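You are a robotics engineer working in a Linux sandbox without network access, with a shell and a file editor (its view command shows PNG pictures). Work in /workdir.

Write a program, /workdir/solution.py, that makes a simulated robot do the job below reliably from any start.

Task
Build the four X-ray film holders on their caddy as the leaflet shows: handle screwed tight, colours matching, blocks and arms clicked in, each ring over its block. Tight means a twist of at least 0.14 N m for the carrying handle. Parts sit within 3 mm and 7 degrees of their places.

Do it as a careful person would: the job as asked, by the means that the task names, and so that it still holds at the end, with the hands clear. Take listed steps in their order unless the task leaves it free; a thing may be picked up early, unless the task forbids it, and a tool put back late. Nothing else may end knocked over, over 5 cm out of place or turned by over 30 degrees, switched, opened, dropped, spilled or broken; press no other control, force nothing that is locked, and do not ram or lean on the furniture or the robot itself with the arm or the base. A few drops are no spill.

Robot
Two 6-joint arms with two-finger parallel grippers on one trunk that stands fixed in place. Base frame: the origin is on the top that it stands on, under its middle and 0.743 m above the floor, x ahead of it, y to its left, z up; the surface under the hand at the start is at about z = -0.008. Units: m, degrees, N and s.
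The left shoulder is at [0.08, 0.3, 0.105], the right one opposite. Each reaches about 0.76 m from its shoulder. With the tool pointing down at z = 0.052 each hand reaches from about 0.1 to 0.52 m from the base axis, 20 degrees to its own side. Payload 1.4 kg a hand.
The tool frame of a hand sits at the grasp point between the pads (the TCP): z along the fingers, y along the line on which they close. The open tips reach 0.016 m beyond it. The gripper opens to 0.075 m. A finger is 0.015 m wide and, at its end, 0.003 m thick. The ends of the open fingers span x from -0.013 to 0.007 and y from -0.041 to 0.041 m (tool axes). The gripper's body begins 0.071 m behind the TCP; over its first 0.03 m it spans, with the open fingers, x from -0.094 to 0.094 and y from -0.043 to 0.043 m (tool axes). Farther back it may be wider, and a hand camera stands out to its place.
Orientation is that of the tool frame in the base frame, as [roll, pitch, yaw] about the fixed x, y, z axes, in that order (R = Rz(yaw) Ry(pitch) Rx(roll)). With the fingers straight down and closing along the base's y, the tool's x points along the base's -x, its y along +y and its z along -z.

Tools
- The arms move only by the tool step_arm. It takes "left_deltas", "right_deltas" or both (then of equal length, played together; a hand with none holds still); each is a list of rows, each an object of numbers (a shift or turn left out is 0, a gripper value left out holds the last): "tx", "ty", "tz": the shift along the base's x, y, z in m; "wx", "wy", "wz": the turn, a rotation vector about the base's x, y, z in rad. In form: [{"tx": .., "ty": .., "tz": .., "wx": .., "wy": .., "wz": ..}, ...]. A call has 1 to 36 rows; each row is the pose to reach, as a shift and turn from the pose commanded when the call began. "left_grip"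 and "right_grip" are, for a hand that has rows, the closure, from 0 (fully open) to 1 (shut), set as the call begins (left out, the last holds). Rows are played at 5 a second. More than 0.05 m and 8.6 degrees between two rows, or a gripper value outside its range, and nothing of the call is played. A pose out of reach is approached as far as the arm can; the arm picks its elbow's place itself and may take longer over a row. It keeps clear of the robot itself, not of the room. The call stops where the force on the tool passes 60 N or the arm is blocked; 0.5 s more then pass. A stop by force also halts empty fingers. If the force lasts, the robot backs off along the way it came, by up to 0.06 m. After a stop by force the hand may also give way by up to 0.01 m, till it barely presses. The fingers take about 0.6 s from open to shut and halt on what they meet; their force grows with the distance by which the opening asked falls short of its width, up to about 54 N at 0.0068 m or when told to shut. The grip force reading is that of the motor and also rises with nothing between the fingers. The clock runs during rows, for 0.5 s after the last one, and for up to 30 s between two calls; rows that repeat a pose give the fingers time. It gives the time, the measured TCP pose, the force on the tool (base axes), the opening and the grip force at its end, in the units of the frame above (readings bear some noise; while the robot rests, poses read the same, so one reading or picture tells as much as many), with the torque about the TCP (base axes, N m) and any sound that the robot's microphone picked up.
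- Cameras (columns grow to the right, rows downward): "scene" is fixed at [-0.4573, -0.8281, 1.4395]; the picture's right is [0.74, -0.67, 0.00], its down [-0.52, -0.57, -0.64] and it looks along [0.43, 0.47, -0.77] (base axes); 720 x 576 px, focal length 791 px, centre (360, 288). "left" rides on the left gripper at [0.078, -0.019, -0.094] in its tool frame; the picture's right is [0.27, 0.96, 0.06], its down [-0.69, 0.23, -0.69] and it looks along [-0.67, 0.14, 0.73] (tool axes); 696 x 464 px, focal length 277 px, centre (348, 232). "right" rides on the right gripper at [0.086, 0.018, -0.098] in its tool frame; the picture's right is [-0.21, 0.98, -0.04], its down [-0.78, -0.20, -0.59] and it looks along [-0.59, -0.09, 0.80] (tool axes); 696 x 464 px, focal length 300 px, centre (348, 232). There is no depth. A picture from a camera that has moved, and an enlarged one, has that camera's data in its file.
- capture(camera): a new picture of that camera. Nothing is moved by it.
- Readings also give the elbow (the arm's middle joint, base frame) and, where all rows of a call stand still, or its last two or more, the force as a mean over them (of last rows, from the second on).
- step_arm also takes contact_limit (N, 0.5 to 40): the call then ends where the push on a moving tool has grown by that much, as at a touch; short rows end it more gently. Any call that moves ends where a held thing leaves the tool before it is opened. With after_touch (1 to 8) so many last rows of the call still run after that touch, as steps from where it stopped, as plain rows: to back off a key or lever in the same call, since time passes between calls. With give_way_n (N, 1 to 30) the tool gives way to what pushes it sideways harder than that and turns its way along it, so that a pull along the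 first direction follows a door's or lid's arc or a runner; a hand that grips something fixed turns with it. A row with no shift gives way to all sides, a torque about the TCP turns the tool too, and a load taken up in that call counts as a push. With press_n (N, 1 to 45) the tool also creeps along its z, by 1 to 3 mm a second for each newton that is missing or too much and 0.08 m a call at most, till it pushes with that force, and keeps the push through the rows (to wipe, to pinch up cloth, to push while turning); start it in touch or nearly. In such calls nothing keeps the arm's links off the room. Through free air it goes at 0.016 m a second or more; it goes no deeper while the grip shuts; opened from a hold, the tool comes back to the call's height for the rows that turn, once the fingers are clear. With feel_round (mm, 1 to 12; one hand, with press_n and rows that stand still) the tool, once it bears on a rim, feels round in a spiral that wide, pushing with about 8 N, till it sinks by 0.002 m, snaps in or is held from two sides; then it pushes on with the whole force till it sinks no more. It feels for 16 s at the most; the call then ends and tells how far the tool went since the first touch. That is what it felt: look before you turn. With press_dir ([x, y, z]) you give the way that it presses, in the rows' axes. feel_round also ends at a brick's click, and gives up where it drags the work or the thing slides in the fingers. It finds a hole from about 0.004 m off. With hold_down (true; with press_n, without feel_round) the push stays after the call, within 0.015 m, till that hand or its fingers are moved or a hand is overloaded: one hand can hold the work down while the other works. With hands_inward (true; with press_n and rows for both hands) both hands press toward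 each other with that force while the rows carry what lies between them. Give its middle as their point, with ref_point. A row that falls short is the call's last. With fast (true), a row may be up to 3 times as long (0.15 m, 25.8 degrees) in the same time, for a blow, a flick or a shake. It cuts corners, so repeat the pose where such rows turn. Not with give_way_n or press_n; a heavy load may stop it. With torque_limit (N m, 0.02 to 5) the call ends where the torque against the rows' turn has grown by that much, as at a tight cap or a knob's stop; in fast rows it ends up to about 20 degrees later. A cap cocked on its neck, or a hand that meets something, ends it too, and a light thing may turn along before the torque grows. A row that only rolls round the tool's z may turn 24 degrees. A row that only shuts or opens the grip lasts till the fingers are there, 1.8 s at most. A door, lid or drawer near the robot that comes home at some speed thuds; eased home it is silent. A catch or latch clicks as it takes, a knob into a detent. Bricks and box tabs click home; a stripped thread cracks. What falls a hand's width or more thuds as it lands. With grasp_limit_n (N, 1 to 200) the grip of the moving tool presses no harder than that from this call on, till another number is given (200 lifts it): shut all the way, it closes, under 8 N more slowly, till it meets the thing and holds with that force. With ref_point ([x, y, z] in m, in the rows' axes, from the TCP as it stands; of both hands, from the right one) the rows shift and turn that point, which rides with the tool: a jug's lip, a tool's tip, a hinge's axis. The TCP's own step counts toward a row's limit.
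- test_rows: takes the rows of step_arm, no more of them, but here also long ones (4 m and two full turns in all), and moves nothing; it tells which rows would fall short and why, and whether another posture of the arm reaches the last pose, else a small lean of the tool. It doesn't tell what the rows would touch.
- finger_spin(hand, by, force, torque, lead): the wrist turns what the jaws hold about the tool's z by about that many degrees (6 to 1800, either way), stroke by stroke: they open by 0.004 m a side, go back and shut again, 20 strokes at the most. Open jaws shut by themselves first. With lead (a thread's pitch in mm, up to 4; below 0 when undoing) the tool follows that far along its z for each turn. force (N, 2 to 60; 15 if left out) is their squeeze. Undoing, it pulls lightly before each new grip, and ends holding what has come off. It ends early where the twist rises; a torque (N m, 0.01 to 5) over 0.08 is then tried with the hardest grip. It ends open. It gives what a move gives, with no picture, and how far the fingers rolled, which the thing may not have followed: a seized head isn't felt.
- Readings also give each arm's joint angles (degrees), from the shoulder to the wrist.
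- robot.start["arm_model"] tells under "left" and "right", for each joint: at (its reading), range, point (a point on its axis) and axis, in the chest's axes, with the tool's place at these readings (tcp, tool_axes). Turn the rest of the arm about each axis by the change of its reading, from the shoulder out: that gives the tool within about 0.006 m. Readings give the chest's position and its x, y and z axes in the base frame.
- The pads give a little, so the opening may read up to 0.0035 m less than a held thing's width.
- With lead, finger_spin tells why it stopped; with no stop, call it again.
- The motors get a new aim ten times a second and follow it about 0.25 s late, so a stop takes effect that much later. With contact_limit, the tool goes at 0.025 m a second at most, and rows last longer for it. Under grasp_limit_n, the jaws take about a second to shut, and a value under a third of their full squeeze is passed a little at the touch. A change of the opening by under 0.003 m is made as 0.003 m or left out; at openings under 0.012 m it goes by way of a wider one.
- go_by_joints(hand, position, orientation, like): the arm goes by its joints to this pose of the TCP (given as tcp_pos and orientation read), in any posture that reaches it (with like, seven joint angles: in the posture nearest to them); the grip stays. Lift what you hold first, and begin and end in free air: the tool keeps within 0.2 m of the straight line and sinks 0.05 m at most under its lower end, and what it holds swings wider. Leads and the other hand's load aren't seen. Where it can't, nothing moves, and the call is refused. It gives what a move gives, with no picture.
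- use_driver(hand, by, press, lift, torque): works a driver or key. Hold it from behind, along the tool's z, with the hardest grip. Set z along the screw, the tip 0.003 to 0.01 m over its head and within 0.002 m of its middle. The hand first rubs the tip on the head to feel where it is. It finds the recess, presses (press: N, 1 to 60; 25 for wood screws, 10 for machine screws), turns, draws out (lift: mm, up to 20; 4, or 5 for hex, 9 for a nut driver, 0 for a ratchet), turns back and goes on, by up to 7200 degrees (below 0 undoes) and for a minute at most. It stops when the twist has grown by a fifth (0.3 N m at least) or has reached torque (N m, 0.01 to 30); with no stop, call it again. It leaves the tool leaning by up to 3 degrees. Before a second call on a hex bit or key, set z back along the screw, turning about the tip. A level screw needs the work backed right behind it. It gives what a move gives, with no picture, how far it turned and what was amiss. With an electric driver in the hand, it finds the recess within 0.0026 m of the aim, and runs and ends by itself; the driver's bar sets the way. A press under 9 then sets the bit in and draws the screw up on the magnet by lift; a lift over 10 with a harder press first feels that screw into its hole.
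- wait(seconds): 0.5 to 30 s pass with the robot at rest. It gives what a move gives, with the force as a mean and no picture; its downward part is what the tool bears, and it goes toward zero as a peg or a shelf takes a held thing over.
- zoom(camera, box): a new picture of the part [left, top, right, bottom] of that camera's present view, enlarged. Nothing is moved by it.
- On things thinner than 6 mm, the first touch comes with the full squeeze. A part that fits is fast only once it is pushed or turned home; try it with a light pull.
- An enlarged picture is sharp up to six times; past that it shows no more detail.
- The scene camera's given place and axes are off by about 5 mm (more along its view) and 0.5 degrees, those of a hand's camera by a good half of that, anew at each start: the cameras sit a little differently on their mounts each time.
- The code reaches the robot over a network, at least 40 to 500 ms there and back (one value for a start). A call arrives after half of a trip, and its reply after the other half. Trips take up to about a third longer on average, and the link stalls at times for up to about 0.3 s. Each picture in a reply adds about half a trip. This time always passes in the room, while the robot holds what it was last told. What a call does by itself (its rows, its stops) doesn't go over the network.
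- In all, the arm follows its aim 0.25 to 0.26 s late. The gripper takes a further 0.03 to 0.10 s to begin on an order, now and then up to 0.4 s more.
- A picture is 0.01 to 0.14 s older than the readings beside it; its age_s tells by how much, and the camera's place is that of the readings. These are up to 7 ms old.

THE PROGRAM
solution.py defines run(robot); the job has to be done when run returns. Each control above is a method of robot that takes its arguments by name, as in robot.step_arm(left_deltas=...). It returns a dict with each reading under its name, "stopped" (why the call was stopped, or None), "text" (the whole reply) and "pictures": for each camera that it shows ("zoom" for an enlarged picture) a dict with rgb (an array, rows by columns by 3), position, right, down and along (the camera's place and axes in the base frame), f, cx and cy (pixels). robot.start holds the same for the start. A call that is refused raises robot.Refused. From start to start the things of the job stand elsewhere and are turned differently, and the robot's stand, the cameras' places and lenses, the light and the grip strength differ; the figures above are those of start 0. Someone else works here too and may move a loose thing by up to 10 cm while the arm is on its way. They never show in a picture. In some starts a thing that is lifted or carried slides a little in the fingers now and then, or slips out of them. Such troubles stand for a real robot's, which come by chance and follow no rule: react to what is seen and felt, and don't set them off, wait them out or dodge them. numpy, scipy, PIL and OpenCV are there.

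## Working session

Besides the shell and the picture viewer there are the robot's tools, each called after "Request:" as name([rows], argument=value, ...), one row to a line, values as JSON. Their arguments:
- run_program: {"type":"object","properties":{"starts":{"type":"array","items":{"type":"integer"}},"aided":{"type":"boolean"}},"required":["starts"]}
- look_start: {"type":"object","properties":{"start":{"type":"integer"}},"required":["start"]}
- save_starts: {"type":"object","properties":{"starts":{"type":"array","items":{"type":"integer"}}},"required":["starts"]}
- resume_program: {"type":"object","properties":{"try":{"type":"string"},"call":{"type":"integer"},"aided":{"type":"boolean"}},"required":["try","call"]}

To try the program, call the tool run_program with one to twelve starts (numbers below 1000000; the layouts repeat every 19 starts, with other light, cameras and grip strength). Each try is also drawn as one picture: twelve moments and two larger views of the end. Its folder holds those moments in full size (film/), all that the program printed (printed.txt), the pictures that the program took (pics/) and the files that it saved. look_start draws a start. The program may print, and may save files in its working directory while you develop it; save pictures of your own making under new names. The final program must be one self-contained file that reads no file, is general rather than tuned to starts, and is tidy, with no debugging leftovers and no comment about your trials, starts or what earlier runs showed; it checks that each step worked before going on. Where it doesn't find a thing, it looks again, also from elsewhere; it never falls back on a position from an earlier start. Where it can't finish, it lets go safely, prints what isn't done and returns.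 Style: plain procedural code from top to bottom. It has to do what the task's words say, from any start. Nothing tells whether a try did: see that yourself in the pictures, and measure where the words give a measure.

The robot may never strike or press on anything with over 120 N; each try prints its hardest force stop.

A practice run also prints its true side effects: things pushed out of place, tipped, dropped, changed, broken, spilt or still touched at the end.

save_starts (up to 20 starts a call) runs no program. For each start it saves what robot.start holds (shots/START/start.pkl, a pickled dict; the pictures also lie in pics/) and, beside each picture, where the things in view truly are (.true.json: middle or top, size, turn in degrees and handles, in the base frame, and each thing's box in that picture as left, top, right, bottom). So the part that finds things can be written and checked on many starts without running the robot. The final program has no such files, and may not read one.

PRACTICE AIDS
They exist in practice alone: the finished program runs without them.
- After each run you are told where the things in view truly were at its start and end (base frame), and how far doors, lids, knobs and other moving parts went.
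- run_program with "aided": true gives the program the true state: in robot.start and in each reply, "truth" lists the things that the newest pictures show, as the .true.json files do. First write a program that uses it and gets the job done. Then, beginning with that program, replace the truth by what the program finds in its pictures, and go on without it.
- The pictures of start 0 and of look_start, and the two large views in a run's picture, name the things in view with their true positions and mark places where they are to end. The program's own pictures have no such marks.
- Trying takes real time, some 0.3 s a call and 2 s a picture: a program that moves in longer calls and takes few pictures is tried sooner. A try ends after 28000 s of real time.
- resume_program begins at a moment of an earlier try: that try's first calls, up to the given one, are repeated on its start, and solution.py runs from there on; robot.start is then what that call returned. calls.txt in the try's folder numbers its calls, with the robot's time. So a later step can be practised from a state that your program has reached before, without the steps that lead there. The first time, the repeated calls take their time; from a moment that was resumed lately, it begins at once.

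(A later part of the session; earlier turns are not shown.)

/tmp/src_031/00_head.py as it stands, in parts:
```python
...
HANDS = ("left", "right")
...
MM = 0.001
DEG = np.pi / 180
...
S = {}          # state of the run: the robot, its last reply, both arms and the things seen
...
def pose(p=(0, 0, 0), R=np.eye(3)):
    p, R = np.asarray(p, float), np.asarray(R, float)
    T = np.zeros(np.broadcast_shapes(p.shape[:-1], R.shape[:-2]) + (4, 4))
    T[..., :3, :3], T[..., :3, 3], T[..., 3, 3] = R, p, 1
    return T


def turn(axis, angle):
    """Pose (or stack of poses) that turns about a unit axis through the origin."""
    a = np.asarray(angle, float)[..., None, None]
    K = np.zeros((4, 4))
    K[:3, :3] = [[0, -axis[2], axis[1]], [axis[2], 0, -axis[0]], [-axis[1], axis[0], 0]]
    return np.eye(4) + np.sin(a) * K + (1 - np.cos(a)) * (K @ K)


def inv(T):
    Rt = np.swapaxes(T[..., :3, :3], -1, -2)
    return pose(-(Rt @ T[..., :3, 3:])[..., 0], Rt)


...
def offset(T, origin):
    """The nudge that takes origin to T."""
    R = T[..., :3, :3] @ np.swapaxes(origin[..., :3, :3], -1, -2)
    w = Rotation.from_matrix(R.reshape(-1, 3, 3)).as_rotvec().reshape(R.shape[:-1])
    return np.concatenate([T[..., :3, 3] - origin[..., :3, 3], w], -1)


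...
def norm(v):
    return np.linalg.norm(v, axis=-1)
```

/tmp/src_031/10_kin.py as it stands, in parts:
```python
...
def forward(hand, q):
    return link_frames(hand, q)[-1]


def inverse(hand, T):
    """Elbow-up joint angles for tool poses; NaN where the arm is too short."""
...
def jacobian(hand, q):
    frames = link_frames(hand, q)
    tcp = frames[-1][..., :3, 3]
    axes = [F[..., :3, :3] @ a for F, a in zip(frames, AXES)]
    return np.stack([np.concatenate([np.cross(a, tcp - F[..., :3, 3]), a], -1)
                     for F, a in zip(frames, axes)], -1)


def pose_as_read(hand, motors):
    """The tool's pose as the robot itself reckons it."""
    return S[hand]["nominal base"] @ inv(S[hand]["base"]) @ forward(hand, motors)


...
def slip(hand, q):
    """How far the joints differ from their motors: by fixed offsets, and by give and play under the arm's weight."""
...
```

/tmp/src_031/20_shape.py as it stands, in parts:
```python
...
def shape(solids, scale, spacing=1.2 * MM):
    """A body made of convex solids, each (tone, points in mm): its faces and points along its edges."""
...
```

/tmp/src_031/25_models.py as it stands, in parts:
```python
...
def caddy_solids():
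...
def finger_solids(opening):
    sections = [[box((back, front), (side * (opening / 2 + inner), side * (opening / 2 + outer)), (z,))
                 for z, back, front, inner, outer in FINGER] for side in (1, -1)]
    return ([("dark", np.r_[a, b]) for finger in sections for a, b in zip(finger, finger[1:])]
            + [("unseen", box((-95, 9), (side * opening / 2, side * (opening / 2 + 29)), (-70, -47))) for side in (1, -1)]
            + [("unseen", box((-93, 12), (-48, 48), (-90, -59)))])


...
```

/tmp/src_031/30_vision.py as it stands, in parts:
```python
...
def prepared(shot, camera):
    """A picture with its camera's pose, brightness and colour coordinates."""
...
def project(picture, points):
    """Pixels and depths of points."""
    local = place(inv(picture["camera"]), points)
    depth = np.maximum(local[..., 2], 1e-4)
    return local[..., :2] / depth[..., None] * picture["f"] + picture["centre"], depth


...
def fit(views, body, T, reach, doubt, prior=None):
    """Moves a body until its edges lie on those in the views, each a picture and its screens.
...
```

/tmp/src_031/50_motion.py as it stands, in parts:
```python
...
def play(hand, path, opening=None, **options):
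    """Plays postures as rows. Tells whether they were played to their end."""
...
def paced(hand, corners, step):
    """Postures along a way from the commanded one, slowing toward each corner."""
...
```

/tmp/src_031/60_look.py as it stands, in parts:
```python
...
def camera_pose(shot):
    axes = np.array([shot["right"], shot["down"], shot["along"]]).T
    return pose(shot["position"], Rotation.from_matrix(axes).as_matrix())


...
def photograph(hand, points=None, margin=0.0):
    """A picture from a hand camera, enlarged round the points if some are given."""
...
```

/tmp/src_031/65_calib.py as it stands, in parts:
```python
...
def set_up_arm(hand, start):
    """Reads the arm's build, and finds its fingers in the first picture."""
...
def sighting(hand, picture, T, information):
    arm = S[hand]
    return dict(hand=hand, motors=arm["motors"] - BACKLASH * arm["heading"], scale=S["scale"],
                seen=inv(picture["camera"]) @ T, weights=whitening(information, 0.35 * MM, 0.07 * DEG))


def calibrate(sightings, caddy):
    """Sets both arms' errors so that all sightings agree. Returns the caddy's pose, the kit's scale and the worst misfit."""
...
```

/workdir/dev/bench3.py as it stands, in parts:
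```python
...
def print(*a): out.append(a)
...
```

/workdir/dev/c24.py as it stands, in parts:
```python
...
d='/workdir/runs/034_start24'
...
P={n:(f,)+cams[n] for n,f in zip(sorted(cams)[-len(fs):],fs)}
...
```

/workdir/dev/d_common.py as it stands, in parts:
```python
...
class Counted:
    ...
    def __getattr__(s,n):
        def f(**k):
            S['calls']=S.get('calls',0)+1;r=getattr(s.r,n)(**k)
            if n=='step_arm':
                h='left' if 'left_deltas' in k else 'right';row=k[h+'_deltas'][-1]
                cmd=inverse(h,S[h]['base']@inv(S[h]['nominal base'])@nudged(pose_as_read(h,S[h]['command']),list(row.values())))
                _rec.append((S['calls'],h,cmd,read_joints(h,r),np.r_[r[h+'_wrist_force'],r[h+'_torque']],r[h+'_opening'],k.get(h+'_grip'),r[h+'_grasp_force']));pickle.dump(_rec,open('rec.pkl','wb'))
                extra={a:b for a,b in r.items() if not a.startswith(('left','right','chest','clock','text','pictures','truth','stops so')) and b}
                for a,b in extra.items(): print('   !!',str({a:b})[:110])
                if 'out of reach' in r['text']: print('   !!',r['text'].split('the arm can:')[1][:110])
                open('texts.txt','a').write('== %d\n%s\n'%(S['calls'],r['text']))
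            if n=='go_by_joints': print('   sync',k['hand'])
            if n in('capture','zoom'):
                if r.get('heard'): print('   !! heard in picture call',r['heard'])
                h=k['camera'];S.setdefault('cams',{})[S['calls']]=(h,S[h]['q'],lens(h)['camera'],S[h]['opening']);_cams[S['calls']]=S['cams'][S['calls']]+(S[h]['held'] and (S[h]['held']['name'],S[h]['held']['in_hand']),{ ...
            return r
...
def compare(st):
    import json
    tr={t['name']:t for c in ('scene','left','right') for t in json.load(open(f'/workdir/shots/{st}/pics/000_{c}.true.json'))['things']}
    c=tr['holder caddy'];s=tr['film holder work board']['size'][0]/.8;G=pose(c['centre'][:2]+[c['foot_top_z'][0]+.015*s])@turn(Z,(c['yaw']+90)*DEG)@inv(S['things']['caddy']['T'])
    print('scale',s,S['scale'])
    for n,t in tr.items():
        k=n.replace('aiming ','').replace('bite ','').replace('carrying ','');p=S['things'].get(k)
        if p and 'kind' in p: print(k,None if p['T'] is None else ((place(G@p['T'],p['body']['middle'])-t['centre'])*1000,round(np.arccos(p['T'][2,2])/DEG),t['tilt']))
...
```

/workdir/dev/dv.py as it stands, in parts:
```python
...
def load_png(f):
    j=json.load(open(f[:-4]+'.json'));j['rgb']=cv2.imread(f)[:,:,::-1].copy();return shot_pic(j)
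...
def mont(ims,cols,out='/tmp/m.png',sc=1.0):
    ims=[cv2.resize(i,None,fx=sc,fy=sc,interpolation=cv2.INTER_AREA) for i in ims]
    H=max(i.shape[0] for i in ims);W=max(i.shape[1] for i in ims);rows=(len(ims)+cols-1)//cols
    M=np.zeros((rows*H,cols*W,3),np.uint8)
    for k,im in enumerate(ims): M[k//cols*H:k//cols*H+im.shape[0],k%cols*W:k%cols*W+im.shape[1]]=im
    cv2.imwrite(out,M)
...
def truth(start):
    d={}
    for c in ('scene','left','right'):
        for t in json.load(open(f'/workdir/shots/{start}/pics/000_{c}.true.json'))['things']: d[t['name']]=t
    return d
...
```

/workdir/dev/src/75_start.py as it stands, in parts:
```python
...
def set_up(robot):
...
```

```bash
cd /workdir/dev && python3 - <<'EOF'
__name__='x'
exec(open('c24.py').read())
R=[9,12,15,78,81];T0=pose([.283,.095,.015])@turn(Z,4*DEG)
T,s,w=calibrate([SG[n] for n in R+[19,90,93,97,100,103,106]],T0);S['scale']=s;body=S['things']['caddy']['body']=shape(caddy_solids(),s)
for n in sorted(P):
    f,h=P[n][:2]
    if 'zoom' in f: continue
    rr=[r for r in rec if r[0]<n and r[1]==h];r=rr[-1];m=r[3];q=m+slip(h,m);cam=forward(h,q)@S[h]['mount'];w=load_png(f);w['camera']=cam
    scr=[(shape(finger_solids(75),1.,1.),forward(h,q),3*MM)]
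    res=[fit([(w,scr)],body,pose(dx*MM*X)@T,5*MM,[.02,.003,.003]+[.005]*3) for dx in (-15,0,7,15,25)]
    F,sh,inf=max(res,key=lambda r:r[1])
    if sh>.75: print(n,h,(m/DEG).round(),'d',((m-rr[-2][3])/DEG).round(),'tcp',(forward(h,q)[:3,3]*1000).round(),(offset(F,T)[:3]*1000).round(1),'%.2f'%sh)
EOF
grep -h ' work ' ../runs/03[012]_*/log.txt | sed 's/.*\[//; s/\].*//' | awk '{a=$1<0?-$1:$1;b=$2<0?-$2:$2;x[int(a)]++;y[int(b)]++}END{for(i=0;i<12;i++)print i,x[i]+0,y[i]+0}'; grep -c 'caddy is not where' ../runs/03[012]_*/log.txt | grep -v ':0'; grep -h ' cal ' ../runs/0[23]*/log.txt | awk '$5==10{print int($NF)}' | sort -n | uniq -c
```

```text
8 right [-2.  2.  5. 83. 53. -7.] d [15. 10. 14. 20. 53. -8.] tcp [ 290. -182.  226.] [ 0.2 -0.2  0.3] 0.93
11 right [ 80.  11.  -8.  66. -34. 109.] d [ 82.   9. -13. -17. -87. 116.] tcp [169. 107. 203.] [ 0.1 -0.2  0.5] 0.97
14 right [  80.   31.  -30.   78.  -25. -104.] d [  -0.   21.  -22.   11.   10. -213.] tcp [225. 136. 184.] [ 0.2 -0.2  0.2] 0.98
18 left [ -3. -14.  11.  83. -11.  -2.] d [-20.  -5.  20.  20. -11.  -3.] tcp [244. 257. 193.] [ 0.2 -0.3  0.1] 0.97
21 left [-119.  -39.   39.   79.   43.  103.] d [-115.  -25.   28.   -4.   54.  106.] tcp [148. 131. 194.] [13.8 -3.5  1.4] 0.99
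25 left [ -74.  -52.   38.   59.   34. -111.] d [  4.  -1.   2.  -2.  -1. -13.] tcp [185. 135. 205.] [15.4  2.3 -2.7] 0.99
32 left [-75. -31.  16.  83.  26. -32.] d [-48. -17.   4.  14.  -3. -33.] tcp [158. 194. 211.] [ 9.9 -0.   0.7] 0.96
40 left [ 11. -20.  19.  75.   9.  64.] d [ 86.  12.   3.  -8. -17.  96.] tcp [251. 399. 174.] [ 2.   1.6 -0.6] 0.98
45 left [-43.  -8.   9.  58. -12.  86.] d [-54.  12. -10. -18. -20.  22.] tcp [323.  86. 192.] [ 1.2 -0.5  0. ] 1.00
54 left [-60. -32.  24.  83.  25. 111.] d [-17. -24.  15.  26.  36.  25.] tcp [248. 221. 209.] [8.6 0.1 0.5] 0.99
71 right [ -7. -44.  42.  73.  35.  88.] d [61. -7. 12. -5. 24. 14.] tcp [ 204. -189.  199.] [-0.6 -0.2 -0.6] 1.00
77 right [ 36. -33.  68.  -3.  14. 108.] d [ 43. -30.  66. -84.  18.  61.] tcp [246. -50. 150.] [-0.3  0.5  0.3] 1.00
80 right [  80.  -20.   60.    0.  -30. -108.] d [  45.   14.   -7.    4.  -44. -217.] tcp [209.  -5. 129.] [ 0.1  0.4 -0.3] 1.00
84 left [  26.  -53.   68.   50.  -46. -111.] d [   9.  -43.   76.   -6.  -48. -114.] tcp [256. 224. 108.] [14.1 -0.3  1.9] 0.99
89 left [-40. -48.  62.  24. -11. 105.] d [-13.   0.  10. -10.   0.  36.] tcp [280. 144. 110.] [ 0.2 -0.5 -0.3] 1.00
92 left [-79.  34.  -6.  81.  38.  28.] d [-38.  82. -68.  57.  49. -77.] tcp [252.  43.  96.] [-0.8 -0.4  0.5] 1.00
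96 left [ -55.   25.  -11.   85.   31. -103.] d [  24.   -8.   -5.    4.   -6. -131.] tcp [306.  63. 103.] [ 0.2 -0.5  0.1] 1.00
99 left [ -11.   -3.   22.   84.  -32. -113.] d [ 45. -28.  33.  -1. -64. -10.] tcp [265. 142. 157.] [-0.7  0.3  1.2] 0.99
102 left [-60. -25.  37.  39.  12. -11.] d [-50. -22.  15. -45.  44. 102.] tcp [223.  97. 123.] [0.7 0.2 0.5] 1.00
105 left [-35.  15.   1.  74. -21. 111.] d [ 25.  40. -36.  34. -33. 122.] tcp [335.  95. 101.] [ 0.2  1.  -0.9] 0.99
108 left [-30.  44. -50.  79. -39. -22.] d [   5.   28.  -51.    6.  -17. -133.] tcp [396. -13. 183.] [14.4  0.4  0.9] 0.99
0 906 924
1 94 91
2 18 3
3 0 1
4 0 0
5 1 0
6 0 0
7 0 0
8 0 0
9 0 0
10 0 0
11 0 0
      1 0
     30 1
     21 2
      8 3
```

```bash
cd /workdir/dev && python3 - <<'EOF'
__name__='x'
exec(open('c24.py').read())
R=[9,12,15,78,81];T0=pose([.283,.095,.015])@turn(Z,4*DEG)
T,s,w=calibrate([SG[n] for n in R+[19,90,93,97,100,103,106]],T0);S['scale']=s;body=S['things']['caddy']['body']=shape(caddy_solids(),s)
c=truth(24)['holder caddy'];print(c);TT=pose(c['centre'][:2]+[c['foot_top_z'][0]+.015*s],T[:3,:3])
for h in HANDS: print(h,offset(S[h]['base'],S[h]['nominal base'])*np.repeat([1000,57.3],3),S[h]['offsets']/DEG,S[h]['give']/DEG)
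for n in sorted(P,key=lambda n:(P[n][1],n)):
    f,h=P[n][:2]
    if 'zoom' in f: continue
    rr=[r for r in rec if r[0]<n and r[1]==h];r=rr[-1];m=r[3];q=m+slip(h,m);cam=forward(h,q)@S[h]['mount'];w=load_png(f);w['camera']=cam
    scr=[(shape(finger_solids(75),1.,1.),forward(h,q),3*MM)]
    res=[fit([(w,scr)],body,pose(dx*MM*X)@T,5*MM,[.02,.003,.003]+[.005]*3) for dx in (-15,0,7,15,25)]
    F,sh,inf=max(res,key=lambda r:r[1])
    if sh>.75:
        true=TT@inv(F)@forward(h,q);rd=pose_as_read(h,m)
        print(n,h,(m/DEG).round(),'read',(rd[:3,3]*1000).round(),'true-read',(offset(true,rd)*np.repeat([1000,57.3],3)).round(1),(offset(F,T)[0]*1000).round(1))
EOF
```

```text
{'name': 'holder caddy', 'centre': [0.29, 0.095, 0.011], 'size': [0.208, 0.179, 0.026], 'yaw': -86.0, 'tilt': 0, 'foot_top_z': [-0.002, 0.024]}
left [19.69  2.81 -4.15 -0.53 -0.41  0.  ] [ 0.8  -0.5   0.91  6.31 -1.96 -0.09] [ 0.   -1.83  0.58 -3.62 -0.32 -0.02]
right [-19.69  -2.81   2.15   0.14  -0.81   0.  ] [-0.14 -0.12  0.37 -3.7   1.74  1.45] [ 0.   -1.44  0.39 -2.65 -4.26  0.01]
18 left [ -3. -14.  11.  83. -11.  -2.] read [255. 255. 195.] true-read [-2.5  1.6 -3.4 -2.1  6.8  0.8] 0.2
21 left [-119.  -39.   39.   79.   43.  103.] read [120. 107. 208.] true-read [ 22.5  25.9 -16.3   6.9  -1.9   0.4] 13.8
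25 left [ -74.  -52.   38.   59.   34. -111.] read [175. 113. 232.] true-read [  3.   19.  -25.6   5.8   3.1  -0.7] 15.4
32 left [-75. -31.  16.  83.  26. -32.] read [150. 163. 222.] true-read [  6.4  29.1 -12.8   5.8   3.5   0.1] 9.9
40 left [ 11. -20.  19.  75.   9.  64.] read [261. 404. 186.] true-read [ -2.6  -8.1 -12.6  -4.    6.2   0.4] 2.0
45 left [-43.  -8.   9.  58. -12.  86.] read [325.  64. 210.] true-read [  5.8  21.  -19.    3.3   6.3   0.2] 1.2
54 left [-60. -32.  24.  83.  25. 111.] read [244. 196. 224.] true-read [  3.2  23.2 -16.7   4.4   5.    0.6] 8.6
84 left [  26.  -53.   68.   50.  -46. -111.] read [252. 230. 117.] true-read [ -1.6  -7.4 -11.7  -5.    5.4   0.4] 14.1
89 left [-40. -48.  62.  24. -11. 105.] read [277. 130. 139.] true-read [ 10.9  14.1 -29.6   2.8   6.1  -0.4] 0.2
92 left [-79.  34.  -6.  81.  38.  28.] read [237.  17.  91.] true-read [23.6 25.1  3.   6.   2.9  1.7] -0.8
96 left [ -55.   25.  -11.   85.   31. -103.] read [304.  37. 104.] true-read [ 9.6 24.7 -1.9  4.2  5.3  1.1] 0.2
99 left [ -11.   -3.   22.   84.  -32. -113.] read [266. 136. 153.] true-read [ 8.5  4.7  1.8 -0.9  6.6  1.2] -0.7
102 left [-60. -25.  37.  39.  12. -11.] read [220.  71. 141.] true-read [ 11.1  25.  -19.4   4.8   4.8  -0.3] 0.7
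105 left [-35.  15.   1.  74. -21. 111.] read [340.  76. 105.] true-read [ 2.7 17.1 -3.5  2.2  6.4  0.8] 0.2
108 left [-30.  44. -50.  79. -39. -22.] read [395. -30. 184.] true-read [-5.1 15.4 -2.9  1.7  7.1  0.5] 14.4
8 right [-2.  2.  5. 83. 53. -7.] read [ 300. -181.  220.] true-read [-1.6 -2.   4.3  1.5 -2.9 -1. ] 0.2
11 right [ 80.  11.  -8.  66. -34. 109.] read [191.  95. 198.] true-read [-14.5  10.8   4.3   4.2   0.9  -0.5] 0.1
14 right [  80.   31.  -30.   78.  -25. -104.] read [247. 126. 183.] true-read [-13.8   8.3  -0.7   3.8   0.8  -1. ] 0.2
71 right [ -7. -44.  42.  73.  35.  88.] read [ 214. -187.  188.] true-read [-0.7 -3.5 10.   1.6 -3.6 -0.4] -0.6
77 right [ 36. -33.  68.  -3.  14. 108.] read [265. -52. 133.] true-read [-10.5  -0.   15.4   3.3  -1.7   0.6] -0.3
80 right [  80.  -20.   60.    0.  -30. -108.] read [230. -11. 120.] true-read [-13.6   3.9   7.9   4.1   0.8   0.6] 0.1
```

```bash
cd /workdir/dev && cat > d_flip.py <<'EOF'
def main(robot):
    r=Counted(robot);set_up(r);h='left';sc=robot.start['pictures']['scene'];v=prepared(sc,camera_pose(sc))
    u=project(v,np.array([.07,.3,.05]))[0];box=[int(u[0]-60),int(u[1]-48),int(u[0]+60),int(u[1]+48)]
    body=shape(caddy_solids(),.9915);T0=pose([.283,.095,.015])@turn(Z,4*DEG);out=[]
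    A=np.array([-3,-14,11,83,-11,-2.]);B=np.array([-74,-52,38,59,34,-111.]);C=np.array([-60,-10,0,75,25,-30.]);D=np.array([-60,-50,38,70,25,-30.]);E=np.array([-30,-50,45,70,0,0.]);F=np.array([-30,-5,0,70,0,0.])
    for k,m in enumerate([A,B,A,*np.linspace(C,D,6),*np.linspace(D,C,6)[1:],*np.linspace(F,E,6),*np.linspace(E,F,6)[1:]]):
        m=m*DEG;play(h,paced(h,[m+slip(h,m)],.035))
        p=photograph(h);out.append((S[h]['motors'],p['rgb'],p['f'],p['centre']))
        if k<3: cv2.imwrite('foot%d.png'%k,robot.zoom(camera='scene',box=box)['pictures']['zoom']['rgb'][:,:,::-1])
    pickle.dump(out,open('flip.pkl','wb'))
EOF
./mk d_flip.py
```

```text
(no output)
```

Request:
run_program(starts=[24], aided=true)

```text
start 24: the program ran to its end; ended at 60 s after 59 calls; force stops 0; side effects: none; picture: runs/036_start24/film.png
truly, at the start (base frame, m): blue aiming ring middle [0.374, 0.466, 0.005], turned 58.0 degrees; yellow aiming ring middle [0.403, -0.318, 0.005], turned -104.0 degrees; red aiming ring middle [0.173, 0.41, 0.005], turned 7.0 degrees; green aiming ring middle [0.241, -0.365, 0.002], turned 109.0 degrees; carrying handle middle [0.36, 0.23, 0.064], turned -149.0 degrees; blue aiming arm middle [0.405, 0.342, 0.005], turned -153.0 degrees; yellow bite block middle [0.183, -0.113, 0.014], turned 42.0 degrees; yellow aiming arm middle [0.438, -0.197, 0.005], turned -34.0 degrees; red bite block middle [0.123, 0.117, 0.011], turned -75.0 degrees; red aiming arm middle [0.248, 0.229, 0.005], turned 85.0 degrees; green aiming arm middle [0.279, -0.048, 0.005], turned -121.0 degrees; holder caddy middle [0.29, 0.095, 0.011], turned -86.0 degrees; leaflet middle [0.546, 0.085, 0.123], turned -86.0 degrees; film holder work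 board middle [0.292, 0.067, 0.002], turned -86.0 degrees
truly, at the end (base frame, m): blue aiming ring middle [0.374, 0.466, 0.005], turned 58.0 degrees; yellow aiming ring middle [0.403, -0.318, 0.005], turned -104.0 degrees; red aiming ring middle [0.173, 0.41, 0.005], turned 7.0 degrees; green aiming ring middle [0.241, -0.365, 0.002], turned 109.0 degrees; carrying handle middle [0.36, 0.23, 0.064], turned -149.0 degrees; blue bite block middle [0.191, 0.467, 0.008], turned 88.0 degrees; blue aiming arm middle [0.405, 0.342, 0.005], turned -153.0 degrees; yellow aiming arm middle [0.438, -0.197, 0.005], turned -34.0 degrees; red bite block middle [0.123, 0.117, 0.011], turned -75.0 degrees; red aiming arm middle [0.248, 0.229, 0.005], turned 85.0 degrees; green bite block middle [0.28, -0.13, 0.014], turned 47.0 degrees; green aiming arm middle [0.279, -0.048, 0.005], turned -121.0 degrees; holder caddy middle [0.29, 0.095, 0.011], turned -86.0 degrees; film holder work board middle [0.292, 0.067, 0.002], turned -86.0 degrees; leaflet middle [0.546, 0.085, 0.123], turned -86.0 degrees
```

```bash
cd /workdir/dev && python3 - <<'EOF'
__name__='x'
exec(open('c24.py').read())
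R=[9,12,15,78,81];T0=pose([.283,.095,.015])@turn(Z,4*DEG)
T,s,w=calibrate([SG[n] for n in R+[19,90,93,97,100,103,106]],T0);S['scale']=s;body=S['things']['caddy']['body']=shape(caddy_solids(),s);h='left'
for m,rgb,f,c in pickle.load(open('/workdir/runs/036_start24/flip.pkl','rb')):
    q=m+slip(h,m);cam=forward(h,q)@S[h]['mount'];w=prepared(dict(rgb=rgb,f=f,cx=c[0]+.5,cy=c[1]+.5),cam)
    scr=[(shape(finger_solids(75),1.,1.),forward(h,q),3*MM)]
    F,sh,inf=max([fit([(w,scr)],body,pose(dx*MM*X)@T,5*MM,[.02,.003,.003]+[.005]*3) for dx in (-15,0,7,15,25)],key=lambda r:r[1])
    print((m/DEG).round(),(pose_as_read(h,m)[:3,3]*1000).round(),(offset(F,T)[:3]*1000).round(1),'%.2f'%sh)
a=[cv2.imread('/workdir/runs/036_start24/foot%d.png'%k) for k in range(3)];mont([a[0],a[1],cv2.absdiff(a[0],a[1])*2],3,sc=.6)
EOF
```

```text
[ -2. -14.  11.  83. -11.  -2.] [257. 259. 193.] [-0.8 -0.6 -0.4] 0.99
[ -73.  -52.   37.   60.   33. -110.] [175. 113. 231.] [14.7  1.3 -2.7] 0.99
[ -3. -15.  12.  83. -10.  -2.] [251. 257. 191.] [ 0.3  1.2 -0.6] 0.99
[-60. -10.   0.  76.  24. -30.] [235.  95. 235.] [2.  0.3 0.7] 0.99
[-60. -17.   7.  75.  25. -30.] [223. 118. 233.] [2.8 1.1 1.1] 0.98
[-60. -26.  15.  73.  25. -30.] [209. 144. 223.] [ 2.8  1.9 -0. ] 0.99
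[-60. -34.  22.  72.  25. -30.] [195. 168. 208.] [ 6.2  2.1 -0.3] 0.99
[-60. -42.  30.  71.  25. -30.] [183. 189. 190.] [11.2  2.2 -0.8] 0.98
[-60. -49.  37.  70.  25. -30.] [173. 207. 167.] [ 0.8  1.9 -4.5] 0.52
[-60. -42.  31.  71.  25. -30.] [182. 190. 186.] [11.3  3.1 -3.6] 0.99
[-60. -34.  24.  71.  25. -30.] [194. 168. 204.] [ 5.3  1.2 -0.8] 0.99
[-59. -27.  16.  72.  24. -29.] [208. 144. 220.] [ 1.5  0.7 -0.3] 0.99
[-59. -18.   8.  73.  24. -29.] [224. 119. 230.] [1.1 0.6 0.1] 0.99
[-60. -11.   1.  74.  25. -29.] [238.  92. 237.] [0.5 0.1 0.2] 0.99
[-30.  -5.   1.  70.   1.  -0.] [315. 152. 211.] [ 1.6  0.9 -0.6] 1.00
[-30. -13.   8.  71.   0.  -0.] [283. 171. 206.] [ 1.2  1.2 -0. ] 1.00
[-30. -23.  18.  71.   1.  -1.] [248. 191. 192.] [ 1.7  1.7 -0.7] 0.98
[-30. -32.  27.  70.   0.  -0.] [216. 210. 173.] [ 2.   1.7 -0.7] 0.99
[-30. -41.  35.  71.   0.   0.] [188. 228. 150.] [ 1.6  1.5 -1.7] 1.00
[-30. -47.  42.  71.   0.  -0.] [168. 239. 129.] [ 2.3  2.  -2.3] 0.99
[-30. -39.  34.  70.  -0.   1.] [194. 222. 155.] [ 1.   1.  -1.8] 1.00
[-30. -30.  25.  70.  -1.   1.] [222. 206. 179.] [ 1.3  0.4 -1. ] 0.97
[-30. -21.  15.  71.  -1.   0.] [254. 186. 199.] [ 0.5  0.6 -0.9] 0.99
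[-30. -13.   7.  71.  -1.   0.] [287. 168. 212.] [ 0.6  0.4 -0.5] 1.00
[-30.  -3.  -3.  71.  -1.   1.] [324. 147. 220.] [ 0.4  0.3 -1.1] 1.00
```

View /tmp/m.png

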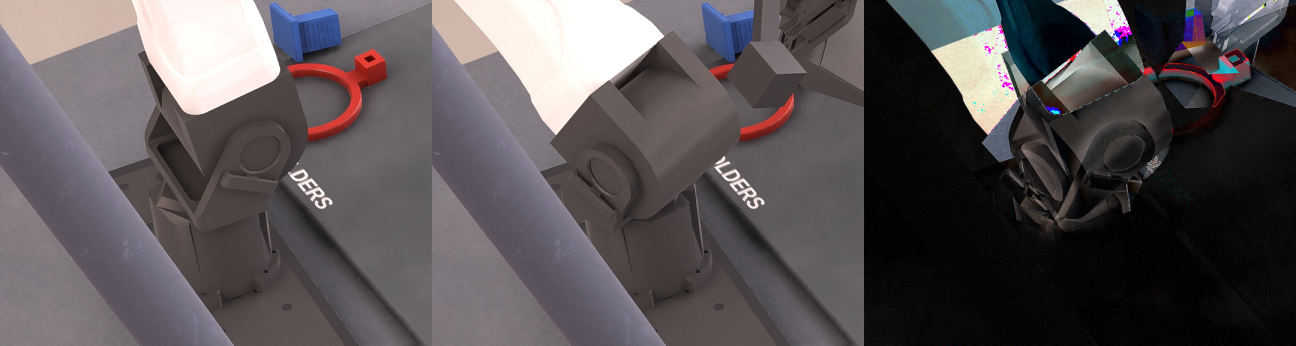

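```bash
cd /workdir/dev && cat > c24b.py <<'EOF'
__name__='x'
exec(open('c24.py').read())
R=[9,12,15,78,81];T0=pose([.283,.095,.015])@turn(Z,4*DEG)
T,s,w=calibrate([SG[n] for n in R+[19,90,93,97,100,103,106]],T0);S['scale']=s;body=S['things']['caddy']['body']=shape(caddy_solids(),s);h='left'
if os.path.exists('/tmp/c24b.pkl'): SG=pickle.load(open('/tmp/c24b.pkl','rb'))
else:
  for k,(m,rgb,f,c) in enumerate(pickle.load(open('/workdir/runs/036_start24/flip.pkl','rb'))):
    q=m+slip(h,m);cam=forward(h,q)@S[h]['mount'];w=prepared(dict(rgb=rgb,f=f,cx=c[0]+.5,cy=c[1]+.5),cam)
    scr=[(shape(finger_solids(75),1.,1.),forward(h,q),3*MM)]
    F,sh,inf=max([fit([(w,scr)],body,pose(dx*MM*X)@T,5*MM,[.02]*3+[.1]*3) for dx in (0,7,15,25)],key=lambda r:r[1])
    S[h]['motors']=m
    if sh>.9: SG[200+k]=sighting(h,w,F,inf)
  pickle.dump(SG,open('/tmp/c24b.pkl','wb'))
EOF
python3 - <<'EOF'
exec(open('/workdir/dev/c24b.py').read())
rows=[]
for n,s_ in SG.items():
    if s_['hand']!='left': continue
    m=s_['motors'];seen=s_['seen'].copy();seen[:3,3]*=s/s_['scale'];q=m+slip(h,m)
    d=np.linalg.solve(jacobian(h,q),[.028,0,0,0,0,0])/DEG
    rows.append((norm(d),n,d.round(1),(offset(forward(h,q)@S[h]['mount']@seen,T)*np.repeat([1000,57.3],3)).round(1)))
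for r in sorted(rows,key=lambda r:r[0]): print('%.1f'%r[0],*r[1:])
EOF
```

```text
6.9 93 [ 4.1  0.5 -1.2 -2.   1.8  4.6] [-0.8 -0.4  0.4 -0.4 -0.  -0.1]
7.4 202 [ 0.4  5.8 -4.2 -1.6 -0.   0.4] [ 0.2  1.3 -0.4  0.1  0.2  0.1]
7.4 19 [ 0.3  5.8 -4.2 -1.5 -0.   0.4] [ 0.2 -0.3 -0.2  0.  -0.  -0.3]
7.4 200 [ 0.2  5.8 -4.3 -1.5 -0.   0.2] [-0.9 -0.5 -0.2  0.1  0.1 -0.2]
8.0 97 [ 3.6  3.3 -4.9 -0.3  1.   3.9] [ 0.2 -0.5  0.1 -0.3  0.1  0.3]
8.1 223 [ 3.5  5.1 -3.8 -1.1 -1.1  3.3] [ 0.6  0.5 -0.3  0.2  0.1 -0. ]
8.2 215 [ 3.6  5.1 -3.7 -1.2 -1.   3.4] [1.2 1.2 0.1 0.1 0.  0.1]
8.2 214 [ 3.1  5.2 -4.6 -0.5 -0.9  2.9] [ 1.6  0.9 -0.5 -0.1  0.3 -0.1]
8.3 224 [ 2.9  5.2 -4.9 -0.3 -0.9  2.8] [ 0.4  0.3 -0.7 -0.   0.5 -0.2]
8.6 222 [ 4.2  5.1 -3.  -1.9 -1.3  4. ] [ 0.4  0.7 -0.7  0.3  0.1 -0.1]
8.7 100 [ 1.2  6.2 -5.8  0.3  0.4  1.3] [-0.7  0.4  0.9 -0.2  0.1  0.2]
8.8 216 [ 4.4  5.1 -2.9 -2.1 -1.3  4.2] [ 1.6  1.9 -0.5  0.3 -0.   0.3]
9.7 221 [ 5.2  5.2 -2.3 -2.7 -1.6  5. ] [ 1.3  0.5 -1.   0.3  0.  -0.1]
9.8 203 [ 6.   2.3 -1.6 -3.1 -1.7  6.2] [1.9 0.2 0.8 0.2 0.1 0.2]
9.8 213 [ 6.1  2.3 -1.5 -3.1 -1.9  6.2] [0.3 0.1 0.6 0.1 0.3 0.2]
10.0 106 [ 2.7  5.4 -6.9  2.6  0.3  2.9] [ 0.1  1.1 -1.  -0.1  0.2  0.2]
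10.1 217 [ 5.5  5.2 -2.1 -2.9 -1.7  5.3] [ 1.8  1.9 -0.5  0.3 -0.1  0.1]
10.7 103 [ 6.9  3.1 -1.5 -2.6 -3.6  6. ] [ 0.7  0.2  0.4  0.1 -0.   0. ]
11.3 204 [ 7.1  2.1 -1.  -3.8 -2.2  7.2] [2.8 1.  1.2 0.1 0.1 0.5]
11.3 212 [ 7.1  2.1 -1.  -3.8 -2.4  7.2] [0.9 0.5 0.3 0.2 0.2 0.3]
11.7 220 [ 6.7  5.5 -1.6 -3.6 -2.1  6.4] [ 0.8  1.3 -1.6  0.6  0.  -0.1]
12.1 218 [ 7.1  5.5 -1.5 -3.8 -2.1  6.7] [ 1.4  1.8 -1.5  0.5 -0.   0. ]
13.5 205 [ 8.5  1.9 -0.5 -4.8 -3.   8.7] [2.7 1.9 0.2 0.1 0.1 0.5]
13.6 211 [ 8.6  2.  -0.5 -4.7 -3.1  8.7] [ 1.3  0.7 -0.1  0.2  0.2  0.2]
14.5 90 [ 8.   7.6 -1.8 -4.4 -5.7  5.8] [ 0.2 -0.5 -0.3  0.4 -0.1 -0.3]
14.7 219 [ 9.   5.8 -1.1 -4.5 -2.7  8.6] [ 1.9  2.5 -2.   0.7 -0.  -0. ]
16.7 206 [10.6  1.7 -0.1 -5.8 -3.9 10.7] [ 6.   2.2 -0.2  0.1 -0.1  0.4]
16.9 210 [10.8  1.7 -0.  -5.8 -4.1 10.8] [ 5.2  1.3 -0.8  0.2 -0.   0.1]
21.3 207 [13.7  1.3  0.4 -7.1 -5.4 13.7] [11.2  2.3 -0.7  0.1 -0.2  0.3]
21.4 209 [13.7  1.4  0.4 -7.1 -5.4 13.6] [10.9  3.4 -3.2  0.6  0.1  0.3]
22.1 85 [ -9.    5.2   0.1 -14.6   2.7 -12.6] [14.7  0.1  2.2 -0.5 -0.7 -0.2]
24.8 22 [13.6 -6.7  2.5 -7.5 -0.9 17.9] [13.7 -3.3  1.3 -1.   0.2  0.1]
26.2 109 [  1.7  11.7 -20.7  10.5  -0.3   2.3] [14.5  0.5  1.1  0.1  0.4 -0.1]
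27.6 208 [17.8  0.9  0.9 -8.7 -7.4 17.6] [15.5  3.6 -4.   0.4 -0.1  0.2]
30.2 201 [ 19.   -1.    2.  -10.1 -11.6  17.6] [14.7  1.3 -2.7  0.2  0.1  0. ]
30.9 26 [ 19.4  -1.2   2.1 -10.4 -12.   18. ] [15.4  2.3 -2.9  0.2  0.1  0.2]
```

```bash
cd /workdir/dev && cat wide.py | cut -c1-250; cat > c24c.py <<'EOF'
exec(open('/workdir/dev/c24b.py').read())
_slip=slip;V=dict(kind='A',cap=.25,o=2)
def lim(d): return d*np.minimum(1,V['cap']/np.linalg.norm(d,V['o'],axis=-1,keepdims=True))
def lin(h,q,sh): return np.linalg.solve(jacobian(h,q),np.broadcast_to(np.r_[sh,0,0,0],q.shape)[...,None])[...,0]
def slip(h,m):
    sh=S[h]['shift']+1e-9;k=V['kind']
    if k=='A': return _slip(h,m)
    if k=='exact': d=lim(np.nan_to_num(inverse(h,pose(sh)@forward(h,m))-m,nan=0)+np.isnan(inverse(h,pose(sh)@forward(h,m))).any(-1,keepdims=True)*lin(h,m,sh))
    elif k=='read': d=lim(lin(h,m,sh))
    else:
        d=0*m
        for _ in range(5): d=lim(lin(h,m+d*{'e':1,'t':1,'mid':.5}[k]+(k=='t')*_slip(h,m+d),sh))
    return d+_slip(h,m+d)
_sae=set_arm_errors
def set_arm_errors(h,v):
    _sae(h,v);a=S[h];a['shift']=(a['base']-a['nominal base'])[:3,3]
    if V['kind']!='A': a['base']=pose(a['nominal base'][:3,3],a['base'][:3,:3])
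EOF
python3 - <<'EOF'
exec(open('/workdir/dev/c24c.py').read())
for kind in ('A','exact','read','mid','e','t'):
  for cap,o in ((.2,2),(.22,2),(.25,2),(.13,np.inf),(.15,np.inf),(.17,np.inf))[:1 if kind=='A' else 9]:
    V.update(kind=kind,cap=cap,o=o);T,s,w=calibrate(list(SG.values()),T0);print(V,(T[:3,3]*1000).round(1),'%.4f %.1f chi2 %.0f'%(s,w,(S['res']**2).sum()),(S['left']['shift']*1000).round(1),(S['right']['shift']*1000).round(1))
EOF
```

```text
exec(open('/workdir/dev/dv.py').read())
A=pickle.load(open('/workdir/dev/cal.pkl','rb'));U=np.repeat([1000,57.3],3)
def load_wide(st,step=1):
    D=A[st];s=pickle.load(open(f'/workdir/shots/{st}/start.pkl','rb'));S['scale']=D['s'];L=[];S['things']={}
    for h in HANDS: set_up_arm(h,s)
    for e in D['LOG']:
        h=e['h'];S[h].update(motors=e['motors'],heading=np.sign(e['motors']-e['before']));L.append(sighting(h,dict(camera=e['cam']),e['T'],e['I']))
    C,sc,w=calibrate(L,pose([.33,.05,.014]));S['scale']=sc
    fs=[f for f in sorted(glob.glob(f'/workdir/runs/011_start{st}/pics/*t.png')) if '000_' not in f];pos=np.array([json.load(open(f[:-4]+'.json'))['position'] for f in fs]);V=[]
    for e,a in list(zip(D['LOG'],L))[::step]:
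        h=e['h'];q=a['motors']+slip(h,a['motors']);pic=load_png(fs[norm(pos-e['cam'][:3,3]).argmin()]);pic['camera']=forward(h,q)@S[h]['mount']
        S[h].update(q=q,opening=.075);S[OTHER[h]]['q']=resting_posture(OTHER[h]);pic.update(h=h,q=q);V.append((pic,screens_for(h)))
    return C,V,C@inv(D['C'])
{'kind': 'A', 'cap': 0.2, 'o': 2} [284.7  92.5  14.5] 0.9929 25.7 chi2 5447 [22.4  3.2 -4.9] [-22.4  -3.2   2.9]
{'kind': 'exact', 'cap': 0.2, 'o': 2} [290.1  93.1  12. ] 0.9891 8.3 chi2 1104 [26.9 -4.3 -3.8] [-6.2 -7.9  0.6]
{'kind': 'exact', 'cap': 0.22, 'o': 2} [291.5  92.8  11.1] 0.9889 8.8 chi2 1136 [28.6 -4.3 -4.5] [-5.3 -8.  -0.1]
{'kind': 'exact', 'cap': 0.25, 'o': 2} [293.5  92.3   9.6] 0.9887 9.6 chi2 1248 [31.2 -4.4 -5.8] [-3.9 -8.1 -1.3]
{'kind': 'exact', 'cap': 0.13, 'o': inf} [290.1  95.8  11.9] 0.9887 7.2 chi2 952 [27.  -1.7 -5.1] [-5.8 -5.6  0.4]
{'kind': 'exact', 'cap': 0.15, 'o': inf} [292.1  95.5  10.9] 0.9881 7.9 chi2 1044 [29.6 -1.7 -6. ] [-4.4 -5.6 -0.4]
{'kind': 'exact', 'cap': 0.17, 'o': inf} [293.5  94.6  10.6] 0.9871 8.7 chi2 1199 [31.3 -2.3 -6.4] [-3.6 -5.9 -0.8]
{'kind': 'read', 'cap': 0.2, 'o': 2} [286.2  92.6  15. ] 0.9899 7.4 chi2 657 [25.5 -2.3 -2.7] [-16.6  -5.1   3.2]
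{'kind': 'read', 'cap': 0.22, 'o': 2} [287.7  92.6  14.6] 0.9898 6.9 chi2 594 [26.9 -2.4 -3.1] [-15.   -5.1   2.9]
{'kind': 'read', 'cap': 0.25, 'o': 2} [290.1  93.2  14. ] 0.9898 6.7 chi2 537 [29.2 -2.1 -3.7] [-12.2  -4.8   2.4]
{'kind': 'read', 'cap': 0.13, 'o': inf} [286.1  94.3  14. ] 0.9899 5.1 chi2 513 [25.7 -0.7 -4.5] [-16.6  -3.4   2.5]
{'kind': 'read', 'cap': 0.15, 'o': inf} [288.2  95.   14. ] 0.9895 5.2 chi2 471 [27.9 -0.2 -5. ] [-14.3  -2.8   2.3]
{'kind': 'read', 'cap': 0.17, 'o': inf} [290.3  95.9  14. ] 0.9891 5.5 chi2 464 [30.   0.2 -5.5] [-11.5  -2.2   2.2]
{'kind': 'mid', 'cap': 0.2, 'o': 2} [289.2  95.7  12.3] 0.9903 7.6 chi2 813 [26.  -2.3 -4.8] [-7.1 -5.7  1. ]
{'kind': 'mid', 'cap': 0.22, 'o': 2} [290.4  95.7  11.3] 0.9903 7.5 chi2 787 [27.6 -2.2 -5.7] [-6.4 -5.5  0.3]
{'kind': 'mid', 'cap': 0.25, 'o': 2} [292.1  95.7   9.5] 0.9905 7.3 chi2 797 [30.  -1.8 -7.6] [-5.4 -5.1 -1. ]
{'kind': 'mid', 'cap': 0.13, 'o': inf} [289.   98.1  12. ] 0.9899 5.3 chi2 702 [26.2  0.  -6.3] [-6.9 -3.6  0.8]
{'kind': 'mid', 'cap': 0.15, 'o': inf} [290.6  98.4  11.3] 0.9896 5.7 chi2 713 [28.3  0.5 -7.5] [-5.7 -3.   0.2]
{'kind': 'mid', 'cap': 0.17, 'o': inf} [292.2  98.9  10.5] 0.9893 6.1 chi2 764 [30.3  1.2 -8.8] [-4.6 -2.3 -0.5]
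{'kind': 'e', 'cap': 0.2, 'o': 2} [289.9  97.   10.2] 0.9900 8.7 chi2 1153 [26.3 -1.8 -6.6] [-4.5 -5.5 -0.7]
{'kind': 'e', 'cap': 0.22, 'o': 2} [291.   97.2   8.8] 0.9900 8.8 chi2 1230 [27.8 -1.4 -8. ] [-4.  -5.1 -1.7]
{'kind': 'e', 'cap': 0.25, 'o': 2} [292.3  96.9   7. ] 0.9894 9.4 chi2 1434 [ 29.6  -1.5 -10. ] [-3.4 -5.  -3.1]
{'kind': 'e', 'cap': 0.13, 'o': inf} [289.6  99.7  10.7] 0.9895 6.6 chi2 1066 [26.2  1.1 -7.6] [-4.2 -3.1 -0.3]
{'kind': 'e', 'cap': 0.15, 'o': inf} [290.9  99.8   9.7] 0.9889 7.5 chi2 1226 [27.8  1.5 -9.1] [-3.6 -2.7 -1.2]
{'kind': 'e', 'cap': 0.17, 'o': inf} [292.1 100.2   8.3] 0.9887 8.4 chi2 1432 [ 29.6   2.2 -10.8] [-3.1 -2.  -2.3]
{'kind': 't', 'cap': 0.2, 'o': 2} [289.8  96.1  11.7] 0.9913 9.2 chi2 993 [26.9 -0.4 -5.7] [-8.2 -4.7  0.5]
{'kind': 't', 'cap': 0.22, 'o': 2} [290.9  96.3  10.6] 0.9913 9.4 chi2 1010 [28.5 -0.  -6.9] [-7.8 -4.2 -0.3]
{'kind': 't', 'cap': 0.25, 'o': 2} [292.6  96.7   8.6] 0.9914 9.8 chi2 1101 [30.9  0.8 -8.9] [-7.1 -3.4 -1.8]
{'kind': 't', 'cap': 0.13, 'o': inf} [289.2  98.4  12. ] 0.9919 6.5 chi2 873 [26.5  2.2 -6.6] [-8.7 -2.6  0.8]
{'kind': 't', 'cap': 0.15, 'o': inf} [290.7  99.   10.9] 0.9918 7.2 chi2 939 [28.5  3.1 -8.1] [-8.2 -1.6  0.1]
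{'kind': 't', 'cap': 0.17, 'o': inf} [292.   99.8   9.7] 0.9919 8.2 chi2 1063 [30.4  4.4 -9.8] [-7.8 -0.4 -0.8]
```

```bash
cd /workdir/dev && cat >> c24c.py <<'EOF'
_s2=slip
def slip(h,m):
    sh=S[h]['shift']+1e-9;k=V['kind'];e=_slip(h,m)
    if k=='at_dq': return e+lim(lin(h,m+e,sh))
    if k=='read0': return e+lim(lin(h,m,sh))
    if k=='Acap':
        d=lin(h,m,sh);a=norm(lim(d))/norm(d);return inverse(h,pose(a[...,None]*sh)@forward(h,m+e))-m
    if k=='damp':
        J=jacobian(h,m)*np.repeat([1,V['w']],3)[:,None];Jt=np.swapaxes(J,-1,-2)
        return e+lim(np.linalg.solve(Jt@J+V['l']**2*np.eye(6),Jt@np.r_[sh,0,0,0][:,None])[...,0])
    if k=='totalcap': return lim(e+lin(h,m,sh))
    return _s2(h,m)
A=pickle.load(open('/workdir/dev/cal.pkl','rb'));SETS={24:(list(SG.values()),{h:dict(S[h]) for h in HANDS})}
for st in A:
    D=A[st];s0=pickle.load(open(f'/workdir/shots/{st}/start.pkl','rb'));S['scale']=D['s'];L=[]
    for h in HANDS: set_up_arm(h,s0)
    for e in D['LOG']:
        h=e['h'];S[h].update(motors=e['motors'],heading=np.sign(e['motors']-e['before']));L.append(sighting(h,dict(camera=e['cam']),e['T'],e['I']))
    SETS[st]=(L,{h:dict(S[h]) for h in HANDS})
def trial(**k):
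    V.update(k);out=[]
    for st,(L,arms) in SETS.items():
        S.update({h:dict(arms[h]) for h in HANDS});T,s,w=calibrate(L,pose([.33,.05,.014]));c=truth(st)['holder caddy']
        out.append('%d: %.0f/%d %s'%(st,(S['res']**2).sum(),6*len(L),((T[:3,3]-(c['centre'][:2]+[c['foot_top_z'][0]+.015*s]))*1000).round()))
        if k.get('v'):
            for h in HANDS:
                m=arms[h]['command'];print('  ',st,h,'shift',S[h]['shift']*1000,'tilt',offset(S[h]['base'],S[h]['nominal base'])[3:5]/DEG,'off',S[h]['offsets']/DEG,'give',S[h]['give']/DEG,'start err',offset(forward(h,m+slip(h,m)),pose_as_read(h,m))[:3]*1000)
    print(k,' | '.join(out),flush=True)
EOF
python3 - <<'EOF'
exec(open('/workdir/dev/c24c.py').read())
V.update(cap=.15,o=np.inf)
for kind in ('A','Acap','read','read0','at_dq','exact'): trial(kind=kind)
trial(kind='totalcap',cap=.17);V['cap']=.15
for l,w in ((.005,1),(.01,1),(.02,1),(.01,.2),(.02,.2),(.03,.3)): trial(kind='damp',l=l,w=w)
trial(kind='read0',v=1)
EOF
```

```text
{'kind': 'A'} 24: 5447/246 [-5. -3.  2.] | 0: 165/312 [ 7. -1. -2.] | 3: 139/312 [ 4. -1. -1.] | 8: 250/312 [-11.  -0.  -0.] | 14: 208/312 [-10.   0.  -0.]
{'kind': 'Acap'} 24: 774/246 [-5. -5.  1.] | 0: 165/312 [ 7. -1. -2.] | 3: 139/312 [ 4. -1. -1.] | 8: 250/312 [-11.  -0.  -0.] | 14: 208/312 [-10.   0.  -0.]
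{'kind': 'read'} 24: 471/246 [-2.  0.  1.] | 0: 160/312 [-1.  0. -2.] | 3: 193/312 [-1. 13. -5.] | 8: 282/312 [-13. -12.  -3.] | 14: 207/312 [-6. -0. -0.]
{'kind': 'read0'} 24: 481/246 [-2. -0.  1.] | 0: 162/312 [ 3.  0. -2.] | 3: 190/312 [-3. 11. -4.] | 8: 281/312 [-13. -12.  -3.] | 14: 204/312 [-2. -1. -0.]
{'kind': 'at_dq'} 24: 1073/246 [-1.  2.  3.] | 0: 164/312 [ 8. -0. -2.] | 3: 189/312 [-2. 11. -4.] | 8: 276/312 [-18. -10.  -3.] | 14: 208/312 [-10.   1.  -0.]
{'kind': 'exact'} 24: 1044/246 [ 2.  0. -2.] | 0: 161/312 [ 2. -0. -2.] | 3: 138/312 [ 8. -1. -1.] | 8: 251/312 [-8. -1. -0.] | 14: 214/312 [ 9. -4.  0.]
{'kind': 'totalcap', 'cap': 0.17} 24: 4315/246 [-9.  1.  2.] | 0: 162/312 [ 3.  0. -2.] | 3: 200/312 [-4. 11. -6.] | 8: 313/312 [-23.   7.  -6.] | 14: 204/312 [-2. -1. -0.]
{'kind': 'damp', 'l': 0.005, 'w': 1} 24: 480/246 [-2. -0.  1.] | 0: 162/312 [ 3.  0. -2.] | 3: 190/312 [-3. 11. -4.] | 8: 281/312 [-12. -12.  -3.] | 14: 204/312 [-2. -1. -0.]
{'kind': 'damp', 'l': 0.01, 'w': 1} 24: 477/246 [-2. -0.  1.] | 0: 162/312 [ 4.  0. -2.] | 3: 190/312 [-3. 11. -4.] | 8: 280/312 [-12. -12.  -3.] | 14: 203/312 [-2. -1. -0.]
{'kind': 'damp', 'l': 0.02, 'w': 1} 24: 482/246 [-1.  0.  1.] | 0: 163/312 [ 6. -0. -2.] | 3: 139/312 [ 5. -1. -1.] | 8: 251/312 [-7. -3. -1.] | 14: 202/312 [-3. -2. -0.]
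{'kind': 'damp', 'l': 0.01, 'w': 0.2} 24: 471/246 [-2. -0.  1.] | 0: 161/312 [ 2.  0. -2.] | 3: 196/312 [-3. 12. -5.] | 8: 288/312 [-13. -13.  -3.] | 14: 205/312 [-4. -1. -0.]
{'kind': 'damp', 'l': 0.02, 'w': 0.2} 24: 507/246 [-0. -0.  1.] | 0: 162/312 [ 2.  1. -2.] | 3: 138/312 [ 5. -1. -1.] | 8: 251/312 [-9. -1. -0.] | 14: 208/312 [-8. -0. -0.]
{'kind': 'damp', 'l': 0.03, 'w': 0.3} 24: 537/246 [ 0. -0.  1.] | 0: 164/312 [ 5. -0. -2.] | 3: 138/312 [ 5. -1. -1.] | 8: 251/312 [-8. -2. -1.] | 14: 206/312 [-7. -2. -0.]
   24 left shift [28.01 -0.29 -5.21] tilt [-0.42 -0.96] off [ 0.79 -0.41  0.89  6.8  -1.89  0.22] give [ 0.   -2.01  0.66 -3.83 -1.27  0.05] start err [-3.71 -0.61  1.61]
   24 right shift [-14.82  -2.79   2.41] tilt [ 0.23 -0.87] off [-0.34 -0.08  0.41 -3.73  1.68  1.4 ] give [ 0.   -1.57  0.38 -2.46 -3.41  0.01] start err [-0.48  1.2   0.84]
   0 left shift [-9.83 -1.31  0.18] tilt [ 0.14 -0.58] off [-0.15 -0.3   0.52 -3.42  0.17  2.42] give [ 0.   -1.71  0.35 -2.68 -2.46 -0.01] start err [ 2.89  0.01 -2.51]
   0 right shift [ 2.33  1.78 -2.5 ] tilt [ 0.05 -1.59] off [ 0.15  0.17  1.08 -1.   -0.3  -1.66] give [ 0.   -1.76  0.28 -3.32 -3.1  -0.  ] start err [ 2.46  0.47 -2.03]
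   3 left shift [-8.84 10.82 -4.23] tilt [-0.1 -0.8] off [ 0.07  0.04  0.51 -1.68  0.08 -0.6 ] give [ 0.   -1.11  0.58 -2.93 -2.83  0.02] start err [-3.61 10.92 -4.66]
   3 right shift [-5.25 11.33 -3.98] tilt [-0.02 -0.54] off [ 0.11 -0.25  0.29 -0.88  0.16 -1.07] give [ 0.   -1.42  0.29 -3.48 -2.77 -0.  ] start err [-2.6  11.58 -3.85]
   8 left shift [-2.21 -9.91 -2.16] tilt [-0.29 -1.13] off [-1.09  0.16  1.07  0.84  0.75  2.83] give [ 0.   -1.36  0.08 -2.82 -1.99 -0.04] start err [-10.15 -11.31  -2.15]
   8 right shift [-2.61 -6.54 -5.01] tilt [ 0.18 -0.82] off [-0.32  0.11  0.49  3.31 -1.32 -0.07] give [ 0.   -1.12  0.02 -2.49 -3.93 -0.01] start err [-18.45 -12.12  -1.59]
   14 left shift [ 7.66 -0.04 -0.43] tilt [-0.05 -0.91] off [ 0.07 -0.23  0.67  1.5  -0.97  1.15] give [ 0.   -1.88 -0.57 -4.35 -4.25  0.01] start err [-1.83 -1.45  0.67]
   14 right shift [ 8.46 -2.14 -1.28] tilt [-0.22 -0.6 ] off [-0.22 -0.02  0.24  2.4   1.16 -0.86] give [ 0.   -1.62  0.44 -3.09 -3.33 -0.01] start err [-1.9  -0.73  0.64]
{'kind': 'read0', 'v': 1} 24: 481/246 [-2. -0.  1.] | 0: 162/312 [ 3.  0. -2.] | 3: 190/312 [-3. 11. -4.] | 8: 281/312 [-13. -12.  -3.] | 14: 204/312 [-2. -1. -0.]
```

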